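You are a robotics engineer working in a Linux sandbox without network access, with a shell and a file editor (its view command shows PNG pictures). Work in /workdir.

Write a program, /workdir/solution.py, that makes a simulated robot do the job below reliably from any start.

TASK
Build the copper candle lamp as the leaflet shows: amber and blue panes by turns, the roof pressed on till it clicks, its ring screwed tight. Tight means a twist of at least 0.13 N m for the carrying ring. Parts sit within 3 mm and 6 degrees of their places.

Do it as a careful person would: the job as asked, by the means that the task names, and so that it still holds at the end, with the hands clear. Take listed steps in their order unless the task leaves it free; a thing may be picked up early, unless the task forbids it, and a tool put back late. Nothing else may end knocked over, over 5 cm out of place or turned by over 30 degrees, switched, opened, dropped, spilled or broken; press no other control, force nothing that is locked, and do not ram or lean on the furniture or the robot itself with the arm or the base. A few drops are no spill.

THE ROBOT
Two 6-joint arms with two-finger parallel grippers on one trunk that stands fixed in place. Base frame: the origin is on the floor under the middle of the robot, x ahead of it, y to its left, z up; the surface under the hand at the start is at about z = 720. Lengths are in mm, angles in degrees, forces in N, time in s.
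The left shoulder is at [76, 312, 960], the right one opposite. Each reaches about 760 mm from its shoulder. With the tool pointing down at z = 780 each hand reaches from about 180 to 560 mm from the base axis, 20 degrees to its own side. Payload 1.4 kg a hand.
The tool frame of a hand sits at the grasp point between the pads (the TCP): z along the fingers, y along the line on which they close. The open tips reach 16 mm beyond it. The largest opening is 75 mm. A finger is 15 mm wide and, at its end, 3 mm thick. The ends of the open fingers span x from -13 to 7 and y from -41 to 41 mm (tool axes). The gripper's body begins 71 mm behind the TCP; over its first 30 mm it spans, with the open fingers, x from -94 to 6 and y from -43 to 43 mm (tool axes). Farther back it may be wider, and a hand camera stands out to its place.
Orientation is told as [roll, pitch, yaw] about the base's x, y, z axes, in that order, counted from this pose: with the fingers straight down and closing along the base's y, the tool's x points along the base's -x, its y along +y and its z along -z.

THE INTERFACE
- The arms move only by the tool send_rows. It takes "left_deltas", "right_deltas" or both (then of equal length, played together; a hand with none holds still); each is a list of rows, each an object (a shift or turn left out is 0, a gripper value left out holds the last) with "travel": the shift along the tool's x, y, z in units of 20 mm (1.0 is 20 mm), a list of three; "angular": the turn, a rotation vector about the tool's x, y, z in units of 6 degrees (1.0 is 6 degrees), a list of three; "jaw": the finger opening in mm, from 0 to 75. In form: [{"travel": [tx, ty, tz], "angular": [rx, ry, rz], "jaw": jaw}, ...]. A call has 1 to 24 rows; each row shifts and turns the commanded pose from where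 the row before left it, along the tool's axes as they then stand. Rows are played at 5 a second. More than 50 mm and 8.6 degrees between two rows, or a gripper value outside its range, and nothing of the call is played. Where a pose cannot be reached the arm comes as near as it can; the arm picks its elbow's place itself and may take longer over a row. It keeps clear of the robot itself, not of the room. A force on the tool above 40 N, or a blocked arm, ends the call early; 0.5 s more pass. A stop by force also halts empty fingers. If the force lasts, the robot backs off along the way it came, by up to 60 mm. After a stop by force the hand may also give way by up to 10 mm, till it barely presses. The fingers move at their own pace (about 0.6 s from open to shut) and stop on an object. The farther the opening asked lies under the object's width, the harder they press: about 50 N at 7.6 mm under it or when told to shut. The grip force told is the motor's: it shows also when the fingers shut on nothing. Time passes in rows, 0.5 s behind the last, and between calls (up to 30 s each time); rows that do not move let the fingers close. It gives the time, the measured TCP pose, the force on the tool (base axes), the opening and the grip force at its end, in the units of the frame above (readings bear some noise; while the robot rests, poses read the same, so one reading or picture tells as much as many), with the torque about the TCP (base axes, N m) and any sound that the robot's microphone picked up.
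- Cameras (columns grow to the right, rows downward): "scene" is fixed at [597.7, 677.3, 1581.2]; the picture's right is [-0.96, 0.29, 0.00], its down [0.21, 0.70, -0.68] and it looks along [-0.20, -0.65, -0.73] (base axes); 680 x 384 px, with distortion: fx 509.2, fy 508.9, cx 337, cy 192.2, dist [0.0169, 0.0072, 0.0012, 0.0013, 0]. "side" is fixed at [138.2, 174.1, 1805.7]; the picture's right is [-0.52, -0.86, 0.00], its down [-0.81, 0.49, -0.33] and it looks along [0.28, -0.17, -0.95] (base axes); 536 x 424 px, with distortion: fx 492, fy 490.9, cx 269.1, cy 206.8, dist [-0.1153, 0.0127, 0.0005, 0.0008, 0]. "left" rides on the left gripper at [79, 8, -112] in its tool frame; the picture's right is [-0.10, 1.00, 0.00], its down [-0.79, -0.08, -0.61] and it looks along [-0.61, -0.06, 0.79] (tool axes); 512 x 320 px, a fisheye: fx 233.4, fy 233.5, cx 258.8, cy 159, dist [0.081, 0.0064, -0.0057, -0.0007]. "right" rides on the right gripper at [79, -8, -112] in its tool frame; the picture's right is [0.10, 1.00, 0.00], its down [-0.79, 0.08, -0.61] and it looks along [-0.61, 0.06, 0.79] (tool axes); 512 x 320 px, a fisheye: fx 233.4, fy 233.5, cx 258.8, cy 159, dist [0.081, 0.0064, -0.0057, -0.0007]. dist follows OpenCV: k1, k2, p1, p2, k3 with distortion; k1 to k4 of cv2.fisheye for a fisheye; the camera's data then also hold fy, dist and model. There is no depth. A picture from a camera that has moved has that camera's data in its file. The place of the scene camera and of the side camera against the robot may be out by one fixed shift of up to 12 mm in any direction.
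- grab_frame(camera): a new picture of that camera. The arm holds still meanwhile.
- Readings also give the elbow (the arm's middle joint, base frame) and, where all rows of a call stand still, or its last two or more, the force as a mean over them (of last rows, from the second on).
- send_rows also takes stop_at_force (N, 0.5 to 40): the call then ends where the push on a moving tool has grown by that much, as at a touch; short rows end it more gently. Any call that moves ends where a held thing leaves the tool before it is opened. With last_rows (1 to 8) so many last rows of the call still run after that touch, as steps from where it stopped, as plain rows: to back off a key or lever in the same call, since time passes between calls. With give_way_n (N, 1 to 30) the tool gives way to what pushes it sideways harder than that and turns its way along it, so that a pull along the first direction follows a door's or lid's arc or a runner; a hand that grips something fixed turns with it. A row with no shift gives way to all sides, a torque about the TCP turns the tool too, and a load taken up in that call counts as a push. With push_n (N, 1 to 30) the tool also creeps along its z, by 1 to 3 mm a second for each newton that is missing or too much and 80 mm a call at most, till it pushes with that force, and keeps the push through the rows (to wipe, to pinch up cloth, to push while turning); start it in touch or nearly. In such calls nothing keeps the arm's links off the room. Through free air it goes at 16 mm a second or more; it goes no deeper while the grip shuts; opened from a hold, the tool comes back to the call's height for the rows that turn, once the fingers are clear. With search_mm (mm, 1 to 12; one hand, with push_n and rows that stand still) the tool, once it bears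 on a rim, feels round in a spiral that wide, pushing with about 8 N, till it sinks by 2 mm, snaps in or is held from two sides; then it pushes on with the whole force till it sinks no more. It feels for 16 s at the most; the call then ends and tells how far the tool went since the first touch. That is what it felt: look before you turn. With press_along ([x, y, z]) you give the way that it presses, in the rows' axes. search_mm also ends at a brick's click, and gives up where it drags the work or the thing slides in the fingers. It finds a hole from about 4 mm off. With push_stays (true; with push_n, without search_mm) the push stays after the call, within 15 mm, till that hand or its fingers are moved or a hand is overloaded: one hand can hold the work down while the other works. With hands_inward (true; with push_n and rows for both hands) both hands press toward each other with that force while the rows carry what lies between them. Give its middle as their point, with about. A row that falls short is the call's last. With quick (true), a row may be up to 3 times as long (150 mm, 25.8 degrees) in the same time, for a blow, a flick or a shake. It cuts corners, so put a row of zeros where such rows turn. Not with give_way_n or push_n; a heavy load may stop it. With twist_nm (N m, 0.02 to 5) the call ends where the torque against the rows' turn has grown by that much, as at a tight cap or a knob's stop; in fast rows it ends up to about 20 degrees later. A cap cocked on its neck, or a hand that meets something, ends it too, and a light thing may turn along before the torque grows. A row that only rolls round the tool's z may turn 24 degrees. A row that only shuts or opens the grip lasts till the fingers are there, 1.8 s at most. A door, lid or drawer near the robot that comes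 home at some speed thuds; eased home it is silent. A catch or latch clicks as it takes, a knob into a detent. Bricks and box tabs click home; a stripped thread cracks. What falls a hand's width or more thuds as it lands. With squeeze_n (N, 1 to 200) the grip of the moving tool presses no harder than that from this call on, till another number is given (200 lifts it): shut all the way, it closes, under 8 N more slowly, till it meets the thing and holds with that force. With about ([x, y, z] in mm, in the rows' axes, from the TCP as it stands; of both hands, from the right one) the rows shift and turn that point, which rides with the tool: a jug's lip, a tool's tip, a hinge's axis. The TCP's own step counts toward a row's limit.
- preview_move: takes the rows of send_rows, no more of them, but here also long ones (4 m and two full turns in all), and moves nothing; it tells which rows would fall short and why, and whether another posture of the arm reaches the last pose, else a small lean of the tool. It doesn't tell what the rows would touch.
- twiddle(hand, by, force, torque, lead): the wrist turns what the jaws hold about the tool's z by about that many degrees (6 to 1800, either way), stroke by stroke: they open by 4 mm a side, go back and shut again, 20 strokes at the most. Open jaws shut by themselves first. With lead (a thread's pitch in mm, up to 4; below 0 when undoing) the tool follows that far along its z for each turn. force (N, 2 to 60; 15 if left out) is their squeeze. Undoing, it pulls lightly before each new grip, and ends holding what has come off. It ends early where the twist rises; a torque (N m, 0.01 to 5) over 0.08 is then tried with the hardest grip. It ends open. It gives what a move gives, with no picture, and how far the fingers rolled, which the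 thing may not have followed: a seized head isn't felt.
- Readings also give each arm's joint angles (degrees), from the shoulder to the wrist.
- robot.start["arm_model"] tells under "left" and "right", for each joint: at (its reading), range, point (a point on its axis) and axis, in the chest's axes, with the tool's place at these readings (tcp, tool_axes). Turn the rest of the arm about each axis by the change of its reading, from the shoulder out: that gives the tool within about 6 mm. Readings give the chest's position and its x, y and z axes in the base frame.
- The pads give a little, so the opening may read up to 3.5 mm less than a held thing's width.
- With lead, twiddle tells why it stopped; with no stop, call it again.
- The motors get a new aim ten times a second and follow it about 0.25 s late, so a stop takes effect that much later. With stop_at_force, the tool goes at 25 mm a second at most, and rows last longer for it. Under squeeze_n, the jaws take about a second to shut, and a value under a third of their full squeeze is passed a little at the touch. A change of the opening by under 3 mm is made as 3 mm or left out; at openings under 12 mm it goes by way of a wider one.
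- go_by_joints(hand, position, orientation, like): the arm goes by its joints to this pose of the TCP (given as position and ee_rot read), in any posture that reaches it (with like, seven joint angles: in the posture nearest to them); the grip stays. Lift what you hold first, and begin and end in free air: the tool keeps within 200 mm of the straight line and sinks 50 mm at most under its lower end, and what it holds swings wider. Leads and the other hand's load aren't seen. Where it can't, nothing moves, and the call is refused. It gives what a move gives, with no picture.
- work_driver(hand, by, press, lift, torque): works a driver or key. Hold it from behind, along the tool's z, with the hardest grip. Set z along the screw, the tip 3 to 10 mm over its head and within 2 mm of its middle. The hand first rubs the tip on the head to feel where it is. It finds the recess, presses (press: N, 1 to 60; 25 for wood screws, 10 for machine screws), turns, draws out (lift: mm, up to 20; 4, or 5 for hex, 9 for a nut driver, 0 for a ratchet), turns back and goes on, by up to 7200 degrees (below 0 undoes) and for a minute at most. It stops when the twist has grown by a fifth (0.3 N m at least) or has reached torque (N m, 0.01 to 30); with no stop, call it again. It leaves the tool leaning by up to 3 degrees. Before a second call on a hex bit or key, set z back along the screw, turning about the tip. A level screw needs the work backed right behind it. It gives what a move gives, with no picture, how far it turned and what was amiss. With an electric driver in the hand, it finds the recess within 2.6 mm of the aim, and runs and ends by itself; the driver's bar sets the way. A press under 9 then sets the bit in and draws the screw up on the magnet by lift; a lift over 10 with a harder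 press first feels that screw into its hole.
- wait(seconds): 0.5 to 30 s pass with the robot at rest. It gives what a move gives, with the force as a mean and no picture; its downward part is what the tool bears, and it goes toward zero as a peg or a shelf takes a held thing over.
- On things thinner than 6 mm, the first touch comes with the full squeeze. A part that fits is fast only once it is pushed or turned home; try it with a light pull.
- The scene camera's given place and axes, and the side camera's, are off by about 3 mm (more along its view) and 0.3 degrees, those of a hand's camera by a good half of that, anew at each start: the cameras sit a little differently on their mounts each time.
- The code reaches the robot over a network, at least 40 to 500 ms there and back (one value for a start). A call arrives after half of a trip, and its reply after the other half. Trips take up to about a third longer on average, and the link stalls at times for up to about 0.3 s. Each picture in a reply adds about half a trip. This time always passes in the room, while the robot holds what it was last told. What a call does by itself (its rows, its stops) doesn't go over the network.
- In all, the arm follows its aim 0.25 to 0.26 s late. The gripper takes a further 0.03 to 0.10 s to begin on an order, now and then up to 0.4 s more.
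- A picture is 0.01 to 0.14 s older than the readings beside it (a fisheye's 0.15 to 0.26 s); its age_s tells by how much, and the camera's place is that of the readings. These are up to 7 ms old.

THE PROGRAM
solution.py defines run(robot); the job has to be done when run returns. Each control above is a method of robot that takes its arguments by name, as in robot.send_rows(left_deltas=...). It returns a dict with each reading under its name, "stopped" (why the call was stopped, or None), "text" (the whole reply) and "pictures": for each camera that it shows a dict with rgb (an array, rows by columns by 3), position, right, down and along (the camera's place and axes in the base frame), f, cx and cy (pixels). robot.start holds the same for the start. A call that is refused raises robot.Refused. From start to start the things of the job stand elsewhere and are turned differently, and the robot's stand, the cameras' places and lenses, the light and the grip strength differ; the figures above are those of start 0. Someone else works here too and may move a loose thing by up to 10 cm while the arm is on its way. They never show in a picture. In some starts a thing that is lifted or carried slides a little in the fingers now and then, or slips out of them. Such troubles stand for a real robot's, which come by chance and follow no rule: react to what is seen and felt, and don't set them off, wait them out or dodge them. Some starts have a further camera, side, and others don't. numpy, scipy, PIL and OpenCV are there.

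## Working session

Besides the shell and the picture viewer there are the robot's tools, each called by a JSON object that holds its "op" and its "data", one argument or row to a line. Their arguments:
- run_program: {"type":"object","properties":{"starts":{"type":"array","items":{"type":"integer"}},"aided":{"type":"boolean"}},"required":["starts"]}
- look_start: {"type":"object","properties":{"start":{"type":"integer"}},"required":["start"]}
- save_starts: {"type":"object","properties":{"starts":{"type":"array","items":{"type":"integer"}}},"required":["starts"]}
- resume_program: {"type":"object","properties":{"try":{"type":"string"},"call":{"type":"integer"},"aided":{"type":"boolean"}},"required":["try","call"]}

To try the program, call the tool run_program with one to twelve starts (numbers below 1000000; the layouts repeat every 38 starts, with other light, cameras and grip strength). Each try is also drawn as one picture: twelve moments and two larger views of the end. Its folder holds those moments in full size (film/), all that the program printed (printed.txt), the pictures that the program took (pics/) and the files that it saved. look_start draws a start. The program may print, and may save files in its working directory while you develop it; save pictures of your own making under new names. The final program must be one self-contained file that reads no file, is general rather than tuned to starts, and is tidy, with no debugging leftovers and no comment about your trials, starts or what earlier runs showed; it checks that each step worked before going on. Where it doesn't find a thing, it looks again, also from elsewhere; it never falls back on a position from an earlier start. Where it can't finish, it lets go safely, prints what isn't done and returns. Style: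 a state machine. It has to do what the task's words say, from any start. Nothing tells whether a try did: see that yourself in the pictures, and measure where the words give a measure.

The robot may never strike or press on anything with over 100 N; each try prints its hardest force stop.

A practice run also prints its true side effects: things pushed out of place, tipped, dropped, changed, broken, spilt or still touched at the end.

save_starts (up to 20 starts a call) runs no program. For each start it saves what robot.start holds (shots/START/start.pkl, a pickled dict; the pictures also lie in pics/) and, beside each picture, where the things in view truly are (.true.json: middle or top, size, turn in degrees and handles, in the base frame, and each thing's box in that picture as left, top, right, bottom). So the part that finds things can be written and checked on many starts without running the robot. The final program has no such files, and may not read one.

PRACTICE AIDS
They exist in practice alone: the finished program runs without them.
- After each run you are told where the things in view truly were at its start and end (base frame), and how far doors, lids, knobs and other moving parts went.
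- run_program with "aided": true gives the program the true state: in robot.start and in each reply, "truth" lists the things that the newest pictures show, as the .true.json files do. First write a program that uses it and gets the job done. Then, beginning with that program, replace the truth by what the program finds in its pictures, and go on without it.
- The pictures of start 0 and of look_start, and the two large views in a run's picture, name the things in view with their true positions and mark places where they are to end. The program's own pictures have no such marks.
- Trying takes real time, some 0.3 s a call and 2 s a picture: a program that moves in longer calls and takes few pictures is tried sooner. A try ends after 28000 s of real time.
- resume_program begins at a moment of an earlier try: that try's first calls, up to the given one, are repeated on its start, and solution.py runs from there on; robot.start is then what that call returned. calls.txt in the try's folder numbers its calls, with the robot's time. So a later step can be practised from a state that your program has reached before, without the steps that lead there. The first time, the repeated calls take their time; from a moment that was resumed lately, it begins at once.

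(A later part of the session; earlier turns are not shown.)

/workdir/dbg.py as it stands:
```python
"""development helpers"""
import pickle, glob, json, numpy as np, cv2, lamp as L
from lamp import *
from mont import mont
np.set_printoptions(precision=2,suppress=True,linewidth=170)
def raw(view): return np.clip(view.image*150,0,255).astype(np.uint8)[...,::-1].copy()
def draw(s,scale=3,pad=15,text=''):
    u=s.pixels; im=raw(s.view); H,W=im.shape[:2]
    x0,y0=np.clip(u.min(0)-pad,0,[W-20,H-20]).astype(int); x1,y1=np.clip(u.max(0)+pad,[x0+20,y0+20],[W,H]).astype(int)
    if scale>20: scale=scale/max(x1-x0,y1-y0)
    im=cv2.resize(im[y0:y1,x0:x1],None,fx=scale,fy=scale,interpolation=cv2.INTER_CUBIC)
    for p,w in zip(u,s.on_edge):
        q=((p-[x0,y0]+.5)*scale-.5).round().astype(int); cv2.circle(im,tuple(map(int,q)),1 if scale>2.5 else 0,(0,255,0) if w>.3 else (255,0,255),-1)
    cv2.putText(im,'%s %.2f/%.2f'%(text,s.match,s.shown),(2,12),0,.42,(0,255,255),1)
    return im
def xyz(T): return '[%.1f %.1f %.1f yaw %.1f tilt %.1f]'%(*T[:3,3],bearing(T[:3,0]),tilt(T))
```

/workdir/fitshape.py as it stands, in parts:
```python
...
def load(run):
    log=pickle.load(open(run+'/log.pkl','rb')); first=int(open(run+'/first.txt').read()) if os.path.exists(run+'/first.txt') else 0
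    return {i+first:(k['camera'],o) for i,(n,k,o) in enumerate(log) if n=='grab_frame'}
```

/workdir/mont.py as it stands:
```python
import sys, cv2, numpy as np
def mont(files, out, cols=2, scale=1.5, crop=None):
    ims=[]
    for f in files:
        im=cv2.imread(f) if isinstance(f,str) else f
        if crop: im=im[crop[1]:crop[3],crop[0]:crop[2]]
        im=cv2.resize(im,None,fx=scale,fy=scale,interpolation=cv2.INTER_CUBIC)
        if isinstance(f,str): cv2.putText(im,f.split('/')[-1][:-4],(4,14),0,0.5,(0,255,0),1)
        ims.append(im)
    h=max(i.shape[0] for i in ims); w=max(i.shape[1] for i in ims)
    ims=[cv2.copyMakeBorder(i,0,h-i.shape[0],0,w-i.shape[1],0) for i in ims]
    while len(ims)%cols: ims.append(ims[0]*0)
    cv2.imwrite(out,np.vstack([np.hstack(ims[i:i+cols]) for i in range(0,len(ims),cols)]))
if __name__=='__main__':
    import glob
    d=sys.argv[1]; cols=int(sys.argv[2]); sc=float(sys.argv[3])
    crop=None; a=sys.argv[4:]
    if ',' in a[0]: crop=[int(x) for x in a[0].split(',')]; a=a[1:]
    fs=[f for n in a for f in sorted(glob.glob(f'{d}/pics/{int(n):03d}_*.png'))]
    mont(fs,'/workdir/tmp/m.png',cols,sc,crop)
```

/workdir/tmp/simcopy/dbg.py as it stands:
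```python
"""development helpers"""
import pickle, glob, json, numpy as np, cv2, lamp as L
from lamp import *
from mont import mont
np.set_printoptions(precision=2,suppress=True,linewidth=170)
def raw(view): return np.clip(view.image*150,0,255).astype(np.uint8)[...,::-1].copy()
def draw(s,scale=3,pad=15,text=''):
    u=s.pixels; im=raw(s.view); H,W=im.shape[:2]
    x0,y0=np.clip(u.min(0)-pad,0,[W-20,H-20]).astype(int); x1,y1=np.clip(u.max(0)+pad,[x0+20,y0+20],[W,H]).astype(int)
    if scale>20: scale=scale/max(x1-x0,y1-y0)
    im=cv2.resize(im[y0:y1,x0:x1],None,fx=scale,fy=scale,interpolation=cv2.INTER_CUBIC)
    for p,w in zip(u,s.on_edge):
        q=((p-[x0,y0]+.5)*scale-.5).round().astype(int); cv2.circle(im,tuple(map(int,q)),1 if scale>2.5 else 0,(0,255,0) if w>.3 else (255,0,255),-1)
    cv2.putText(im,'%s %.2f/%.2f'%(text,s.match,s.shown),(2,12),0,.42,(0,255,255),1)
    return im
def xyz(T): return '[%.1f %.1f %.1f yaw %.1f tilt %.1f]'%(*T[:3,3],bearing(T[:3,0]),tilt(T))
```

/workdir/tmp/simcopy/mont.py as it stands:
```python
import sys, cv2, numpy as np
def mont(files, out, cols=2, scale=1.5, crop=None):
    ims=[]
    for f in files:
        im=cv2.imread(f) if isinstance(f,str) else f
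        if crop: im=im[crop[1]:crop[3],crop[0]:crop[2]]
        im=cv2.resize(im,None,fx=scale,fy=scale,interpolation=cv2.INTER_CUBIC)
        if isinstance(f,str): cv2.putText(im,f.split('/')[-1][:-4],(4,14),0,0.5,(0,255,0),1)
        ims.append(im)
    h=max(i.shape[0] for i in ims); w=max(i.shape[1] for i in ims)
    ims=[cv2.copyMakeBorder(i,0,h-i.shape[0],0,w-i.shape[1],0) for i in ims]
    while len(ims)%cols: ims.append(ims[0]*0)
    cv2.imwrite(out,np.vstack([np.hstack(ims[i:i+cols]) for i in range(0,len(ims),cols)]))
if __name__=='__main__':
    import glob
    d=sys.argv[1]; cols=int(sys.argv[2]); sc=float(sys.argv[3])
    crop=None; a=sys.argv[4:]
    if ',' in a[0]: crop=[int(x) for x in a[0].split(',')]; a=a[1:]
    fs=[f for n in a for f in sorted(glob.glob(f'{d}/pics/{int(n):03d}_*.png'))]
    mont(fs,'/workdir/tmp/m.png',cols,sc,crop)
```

```bash
cd /workdir; (for s in 102 103 104 105 106 108 109 110 111 88 89; do echo 046_start$s; done | xargs -P2 -n1 timeout 280 python3 replay.py > tmp/replay.txt 2>&1 &) ; python3 - <<'E'
import pickle,cv2,numpy as np
from mont import mont
ims=[]
for run,ns in (('046_start107',(8,10,30,34)),('046_start106',(224,226))):
    log=pickle.load(open(f'runs/{run}/log.pkl','rb'))
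    for n in ns:
        n=next(i for i in range(n,n+99) if log[i][0]=='grab_frame'); _,k,o=log[n]; im=o['pictures'][k['camera']]['rgb'][...,::-1].copy(); cv2.putText(im,f'{run[-3:]} {n}',(2,12),0,.45,(0,255,0),1); ims.append(im)
mont(ims,'tmp/m.png',2,1.4)
E
```

```text
(no output)
```

View /workdir/tmp/m.png

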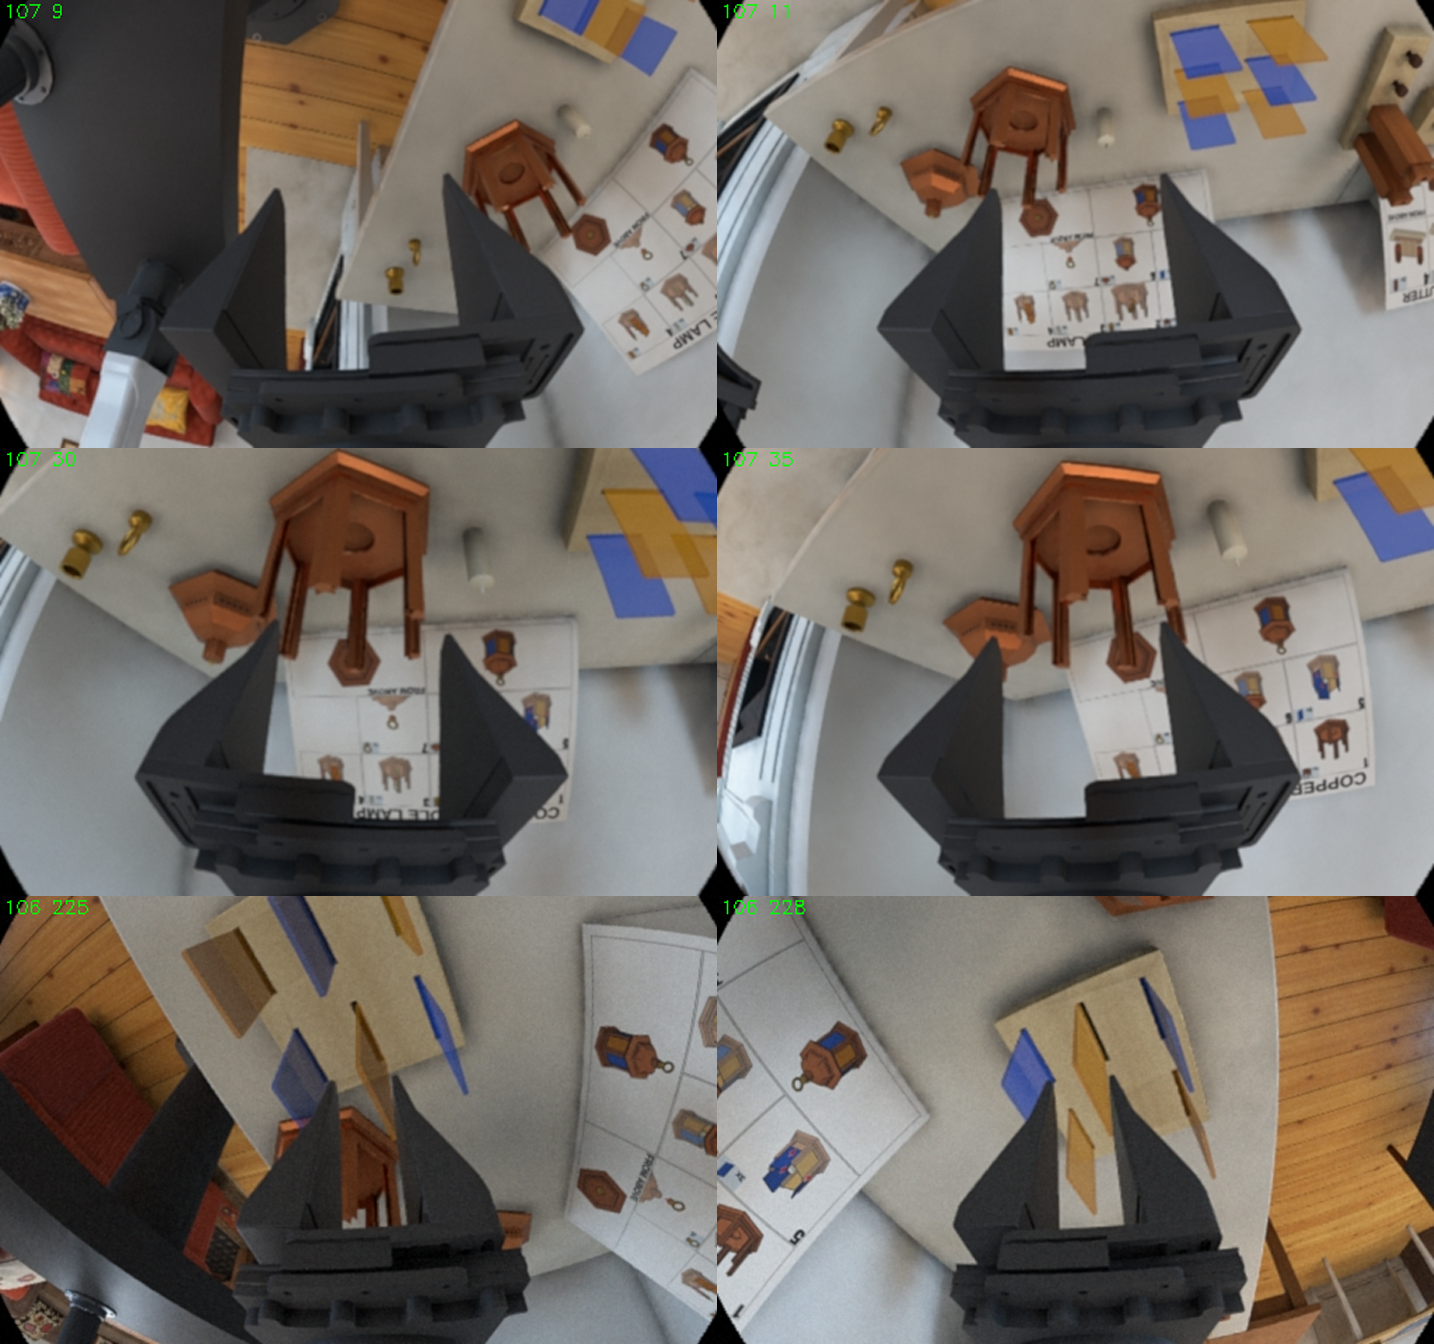

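```bash
cd /workdir; cat tmp/replay.txt | tail -20; ps aux | grep replay | head; wc -l src/*.py
```

```text
agent    14770  0.0  0.0   3528  2416 ?        S    14:54   0:00 xargs -P2 -n1 timeout 280 python3 replay.py
agent    14772  0.0  0.0   7696  3232 ?        S    14:54   0:00 timeout 280 python3 replay.py 046_start102
agent    14773  0.0  0.0   7696  3268 ?        S    14:54   0:00 timeout 280 python3 replay.py 046_start103
agent    14807  0.0  0.0   4320  2700 ?        S    14:55   0:00 grep replay
   245 src/a_geometry.py
   209 src/b_shapes.py
   237 src/c_vision.py
   371 src/d_motion.py
   318 src/e_scout.py
   317 src/f_plan.py
   351 src/g_work.py
   151 src/h_job.py
  2199 total
```

```bash
cd /workdir; cat src/e_scout.py
```

```text
# ---------------------------------------------------------------- finding the things

SURVEY_POSES = ((250, 200, -15, 0), (330, 140, 15, 15), (340, 170, -40, 15), (280, 30, -70, 5), (370, 40, -10, 20))
TABLE_CORNERS = np.array([(190.0, -490.0), (730.0, 420.0)])
JUST_GRIPPED = (0.5, 0.5, 0.5, 1.5, 2, 1.5)
FROM_OTHER_HAND = (1.5, 1.5, 1.5, 4, 4, 4)
UNMOVED = (0.05,) * 6
SIDEWAYS = (0.05, 0.05, 0.05, 0.05, 1.5, 0.05)
LEVEL = (0.05, 0.05, 0.05, 2, 2, 0.05)
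SLIPPED = (0.6, 3, 0.6, 0.8, 0.3, 1)
IN_RACK = (1, 1.5, 3, 4, 4, 1.2)
ASKEW = (1.5, 1.5, 1.5, 3, 3, 3)
ON_STUD = (0.3, 0.3, 6, 1, 1, 2)
SURE = 0.3


class Scout:
    """Finds the things on the table and keeps the room's record of them up to date."""

    def __init__(self, job):
        self.job, self.calibration, self.room, self.things = job, job.calibration, job.room, job.room.things
        self.detours = itertools.cycle(((0, 0, 0), (35, 30, 15), (-15, -35, -20)))

    def others(self, name):
        return [thing for other, thing in self.things.items() if other != name]

    def survey_views(self):
        """Views of the whole table, from other places each time."""
        views, detour = [], (*next(self.detours), 0)
        for arm in self.job.arms.values():
            arm.other.park()
            sign, free_space = np.sign(SHOULDER[arm.side][1]), arm.gauge(load=arm.held)
            for x, y, yaw, lean in np.add(SURVEY_POSES, detour):
                tool = tool_pose((x, y * sign, 1000), yaw * sign, lean)
                if arm.margin(tool) > 0 and free_space(arm.joints_for(tool)).min() > 10:
                    arm.travel(tool)
                    views.append(arm.look())
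        return views

    @staticmethod
    def close_view(target, earlier, arms, distance=220):
        """A view of a point, as unlike the earlier ones as can be; None if no arm gets one."""
        def novelty(choice):
            arm, tool = choice
            return min([gap(tool, view.tool)[1] for view in earlier if view.side == arm.side],
                       default=90 - gap(tool, arm.pose)[1] / 2) - gap(tool, arm.pose)[0] / 50

        for asides, far in itertools.product(((0,), (-0.5, 0.5)), (distance, distance + 60, distance + 130)):
            choices = [(arm, tool) for arm in arms for tool in arm.viewpoints(target, far, asides=asides)]
            if choices:
                choices.sort(key=novelty, reverse=True)
                arm = choices[0][0]
                arm.other.park()
                arm.travel(*[tool for each, tool in choices if each is arm][:4])
                return arm.look()
        return None

    @staticmethod
    def whole_frame(view, near, span):
        """The frame's pose from one view alone, if nearly all of it shows."""
        guesses = propose(colour_field([view], copper), FRAME, FRAME.rests, near[:2] - span, near[:2] + span, 6, 3)
        sightings = [Sighting(view, FRAME, guess, FREE, (10, 7, 5, 3, 2, 2)) for _, guess in guesses]
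        sightings = [each for each in sightings if each.match > 0.6 and each.shown > 0.55 and tilt(each.pose) < 12]
        return max(sightings, key=lambda each: each.match * each.shown, default=None)

    def learn_from(self, view):
        sighting = self.whole_frame(view, self.calibration.frame()[:3, 3], 130)
        if sighting and gap(sighting.pose, self.calibration.frame())[0] > 25 and view.side in self.calibration.known:
            self.calibration.loosen_frame(50, sighting.pose)
        return bool(sighting) and self.calibration.learn(view, sighting)

    def calibrate(self, views):
        """Calibrates both arms on the frame; returns the further views taken for that."""
        first = [self.whole_frame(view, np.array([450.0, 0.0]), 250) for view in views]
        best = max(filter(None, first), key=lambda each: each.match * each.shown, default=None)
        if not best:
            raise Trouble("the frame is nowhere to be seen")
        self.calibration.loosen_frame(50, best.pose)
        for view in sorted(views, key=lambda view: view is not best.view):
            self.learn_from(view)
        close = []
        for arm in reversed(self.job.arms.values()):
            arm.other.park()
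            for _ in range(5):
                view = self.close_view(apply(self.calibration.frame(), FRAME.centre), close, [arm], 270)
                if view:
                    close.append(view)
                    self.learn_from(view)
        if len(self.calibration.known) < 2:
            raise Trouble("an arm could not be calibrated")
        self.room.add("frame", Thing(FRAME, self.calibration.frame()))
        return close

    def guesses(self, name, shape, field, corners, others):
        """Scores, poses and spreads that are worth trying for a thing."""
        distances = solids_gauge([(thing.pose, thing.shape.solids) for thing in others])
        clear = -100 if name == "rack" else min(np.ptp(shape.hull, axis=0)[:2]) / 2 - 4
        found = [(*each, ON_TABLE) for rest in shape.rests
                 for each in propose(field, shape, [rest], *corners, 4, 4, lambda spots: distances(spots + 5 * UP) > clear)]
        if name in RACK_SLOTS:
            found += [(1.0, self.things["rack"].pose @ slot, IN_RACK) for slot in self.free_slots(name)]
            found += [(*propose_askew(field, shape, *corners), ASKEW)]
        return found

    def candidates(self, views, name, shape, corners):
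        """Scores and sightings of a thing's likely poses, the best first."""
        others = [thing for thing in self.others(name) if thing.parent is not self.things.get(name, False)]
        hiding = [thing for thing in others if name != "rack" and not (name in RACK_SLOTS and thing.shape is RACK)]
        views, found = [view.without(hiding) for view in views], []
        field = colour_field(views, shape.colour, self.room.front if name in RACK_SLOTS else 0)
        for score, guess, spread in self.guesses(name, shape, field, corners, others):
            nearest = sorted(views, key=lambda view: gap(view.camera, guess)[0])
            sightings = (Sighting(view, shape, guess, spread) for view in nearest)
            sightings = list(itertools.islice((each for each in sightings if each.shown > 0.4), 4))
            if sightings:
                best = max(sightings, key=lambda each: each.match * each.shown)
                found.append((score * np.mean([each.match for each in sightings]), best))
        return sorted(found, key=lambda each: -each[0])

    def find(self, name, views, corners):
        """Finds a thing in the views, adding close ones while in doubt; returns its pose or None."""
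        shape = self.things[name].shape if name in self.things else SHAPES[name]
        if name == "rack":
            shape = filled_rack_shape([slot for pane, slot in RACK_SLOTS.items()
                                       if "blue" in pane and (pane not in self.things or self.in_rack(pane))])
        close = []
        for _ in range(4):
            found = self.candidates(views + close, name, shape, corners)
            score, best = found[0] if found else (0, None)
            target = apply(best.pose, shape.centre) if best else np.r_[corners.mean(0), TABLE]
            rivals = [other for other, each in found if np.linalg.norm(apply(each.pose, shape.centre) - target) > 8
                      or abs(each.pose[:3, 2] @ best.pose[:3, 2]) < 0.9]
            if score > SURE and best.match > 0.5 and max(rivals, default=0) < 0.8 * score:
                return best.pose
            close += filter(None, [self.close_view(target, close, self.job.arms.values())])
        return best.pose if best and best.match > 0.5 else None

    def in_rack(self, name):
        return self.things[name].parent is self.things["rack"]

    def free_slots(self, name):
        """The rack's slots in which no other pane stands."""
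        taken = [thing.place for thing in self.others(name) if thing.parent is self.things["rack"]]
        return [slot for slot in RACK_SLOTS.values() if all(gap(slot, place)[0] > 20 for place in taken)]

    def table_front(self, views):
        """Where the grey table top begins."""
        xs = np.arange(150.0, 480.0, 3.0)
        floor = lattice(xs, np.arange(-220, 300, 8), (TABLE,)).reshape(len(xs), -1, 3)
        greys = seen = 0
        for view in views:
            view = view.without(self.things.values())
            pixels = view.pixels(apply(inverse(view.camera), floor))
            shown = sample(view.unhidden, pixels, cv2.BORDER_CONSTANT)
            greys = greys + (shown * (hue_saturation_value(sample(view.image, pixels))[1] < 0.2)).sum(1)
            seen = seen + shown.sum(1)
        rise = np.convolve(greys / (seen + 1), np.r_[np.ones(5), -np.ones(5)], "valid")
        nearest = min(thing.centre[0] for thing in self.things.values())
        return min(xs[5 + rise.argmax()], nearest) if rise.max() > 1.2 else nearest

    def survey(self):
        views = self.survey_views()
        views += self.calibrate(views)
        for name in ("roof", "rack", "holder", "ring", "candle"):
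            where = self.find(name, views, TABLE_CORNERS)
            if where is None:
                raise Trouble(f"the {name} is nowhere to be seen")
            self.room.add(name, Thing(SHAPES[name], where))
            if name == "rack":
                self.things.update({pane: Thing(SHAPES[pane], slot, self.things[name]) for pane, slot in RACK_SLOTS.items()})
        self.room.front, self.room.top = self.table_front(views), TABLE

    def search(self, name):
        """Looks for a thing round its last place, then on the whole table."""
        thing = self.things[name]
        if thing.parent is self.things["frame"] and self.mounted(name):
            return
        if self.in_rack(name):
            before = thing.pose
            self.search("rack")
            if gap(before, thing.pose)[0] > 8:
                return
        where = self.find(name, list(self.views_round(name, self.job.arms.values(), 280)), thing.centre[:2] + [[-130], [130]])
        if where is None:
            where = self.find(name, self.survey_views(), TABLE_CORNERS)
        if where is None:
            raise Trouble(f"the {name} is nowhere to be seen")
        if name == "frame":
            where = where @ turn(z=60 * round((bearing(thing.pose[:3, 0]) - bearing(where[:3, 0])) / 60))
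        thing.place, thing.parent = where, None
        for slot in self.free_slots(name) if name in RACK_SLOTS else ():
            if gap(self.things["rack"].pose @ slot, where)[0] < 6 and tilt(where) < 10:
                thing.place, thing.parent = slot, self.things["rack"]
        if name == "candle" and thing.lying:
            self.find_wick(thing)

    def find_wick(self, candle):
        """Turns the record of a lying candle end for end if the wick's thin line shows at its foot."""
        lines = np.zeros(2)
        for view in self.views_round("candle", self.job.arms.values(), 180, 4):
            self.sight(view, "candle", again=True)
            for k, end in enumerate((STANDING, CANDLE_FLIP)):
                wick = apply(inverse(view.camera) @ candle.pose @ end, np.outer(CANDLE_HEIGHT + np.arange(1.5, 5), UP))
                across = np.outer(np.arange(-4, 4.1, 0.5), unit(np.cross(wick[0], wick[-1])))
                profile = sample(view.image, view.pixels(wick[:, None] + across)).mean((0, 2))
                lines[k] += np.abs(2 * profile[3:-3] - profile[:-6] - profile[6:]).max()
        if lines[1] > lines[0]:
            candle.pose = candle.pose @ CANDLE_FLIP

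    def views_round(self, name, arms, distance, count=3):
        """Takes close views of a thing from several sides, one by one."""
        views = []
        while len(views) < count and (view := self.close_view(self.things[name].centre, views, arms, distance)):
            views.append(view)
            yield view

    def mounted(self, name):
        """Looks whether the ring or a pane sits on the lamp after all."""
        views = self.views_round(name, self.job.arms.values(), 200)
        if name == "ring":
            return any(self.sight_ring(view) for view in views)
        return any(self.sight(view, "frame") and self.shows_seated(view, self.things[name]) for view in views)

    def look_over(self, arm, name):
        """Has an arm's own camera sight a thing that may be hidden from it as the hand closes in."""
        for view in self.views_round(name, [arm], 200, 4):
            if self.sight(view, name, again=True).shown > 0.6:
                return

    def hiding(self, view, name):
        """The things that may stand between the camera and a thing, or share its colour."""
        thing, eye = self.things[name], view.camera[:3, 3]
        depth = np.linalg.norm(thing.centre - eye)
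        found = [other for other in self.others(name) if other is not thing.parent and not (thing.askew and other.shape is RACK)
                 and (np.linalg.norm(other.centre - eye) < depth or other.shape.colour is thing.shape.colour)]
        return found + [arm.held for arm in self.job.arms.values() if arm.held]

    def sight(self, view, name, turned=0, again=False):
        """Brings the record of a thing up to date from a view; it may have been turned clockwise.

        A thing that is looked at again keeps its record if too little of it shows.
        """
        thing, view = self.things[name], view.without(self.hiding(view, name))
        spread = IN_RACK if thing.parent else ASKEW if thing.askew else ON_TABLE
        guess = settled(thing.shape, thing.pose) if spread is ON_TABLE else thing.pose
        sighting = max((Sighting(view, thing.shape, guess @ turn(z=-yaw), spread, (9, 6, 4, 3, 2, 2))
                        for yaw in np.arange(0, turned + 1, 11)), key=lambda each: each.match)
        if sighting.match > 0.45 and sighting.support > 14:
            thing.pose = sighting.pose
        elif not (again and (sighting.match > 0.2 or sighting.shown < 0.2)):
            raise Lost(name)
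        return sighting

    @staticmethod
    def shows_seated(view, pane):
        """Whether a pane's top edge shows where it stands once the pane is home."""
        points = lattice((0,), np.linspace(-18, 18, 19), PANE_HEIGHT + np.arange(-4.5, 7.6, 0.5))
        pixels = view.pixels(apply(inverse(view.camera) @ pane.pose, points)).reshape(19, -1, 2)
        tint = pane.shape.edge_colour(np.log(sample(view.image, pixels) + 0.05) / 3) * 1.8
        return np.median(tint[:, :-6] - tint[:, 6:], axis=0).max() > 0.15

    def sight_ring(self, view, turned=0):
        """Brings the record of the ring on its stud up to date; tells whether it is there."""
        place = self.ring_on_stud(view, self.things["ring"].pose, turned)
        if place is not None:
            self.things["ring"].place = place
        return place is not None

    def ring_on_stud(self, view, guess, turned=0):
        """Sights the lamp; returns the ring's place on it, or None if it isn't there."""
        lamp = self.sight(view, "frame", turned).pose
        guess = inverse(lamp) @ guess
        for yaws in ((0,), range(0, 180, 15)):
            guesses = [lamp @ shift(z=guess[2, 3]) @ turn(z=bearing(guess[:3, 0]) + yaw) for yaw in yaws]
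            best = max((Sighting(view, RING, each, ON_STUD, (5, 4, 3, 2, 2)) for each in guesses), key=lambda each: each.support)
            if best.match > 0.5:
                place = inverse(lamp) @ best.pose
                return shift(z=place[2, 3]) @ turn(z=bearing(place[:3, 0]))
        return None

    def sight_cup(self, view):
        """Refines the lamp's place by the rim of the holder's cup, if that shows."""
        frame, holder = self.things["frame"], self.things["holder"]
        rim = Sighting(view.without(self.hiding(view, "holder")), CUP_RIM, holder.pose, LEVEL, (5, 4, 3, 2, 2))
        if rim.match > 0.65 and rim.shown > 0.4:
            frame.pose = shift(*(rim.pose - holder.pose)[:3, 3]) @ frame.pose

    @staticmethod
    def sight_across(view, arm):
        """Fits only where the held part shows across the fingers, so that it counts as the same camera sees the lamp."""
        arm.held.pose = Sighting(view, arm.held.shape, arm.held.pose, SIDEWAYS, (4, 3, 2, 2), arm.pose).pose

    def sight_held(self, view, arm, spread=UNMOVED):
        """Brings the record of how a part sits in the hand up to date; it may have slid or swung between the pads.

        The candle hangs straight, and its outline would not tell a swing.
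        """
        held, pads = arm.held, arm.pose @ shift(*PAD)
        view = view.without([thing for thing in self.things.values() if thing.shape.colour is held.shape.colour is copper])
        sighting = kept = Sighting(view, held.shape, held.pose, spread, (4, 3, 2, 2), pads)

        def slid(downs, swings, needed):
            swings, loose = ((0,), JUST_GRIPPED) if held.shape is CANDLE else (swings, np.maximum(spread, SLIPPED))
            guesses = [shift(z=-down) @ turn_about(pads[:3, 3], swing * pads[:3, 1]) @ held.pose
                       for down in downs for swing in swings]
            best = max((Sighting(view, held.shape, guess, loose, (8, 5, 3, 2, 2), pads) for guess in guesses),
                       key=lambda each: each.support)
            return best if best.match > max(sighting.match + 0.15, needed) else sighting

        if sighting.match < 0.85:
            sighting = slid((-5, 0, 3, 6), range(-14, 15, 7), 0.55)
        if sighting.match < 0.6:
            sighting = slid(range(-24, 25, 6), range(-42, 43, 7), 0.75)
        if sighting is not kept or spread is not UNMOVED:
            held.pose = sighting.pose
        return sighting
```

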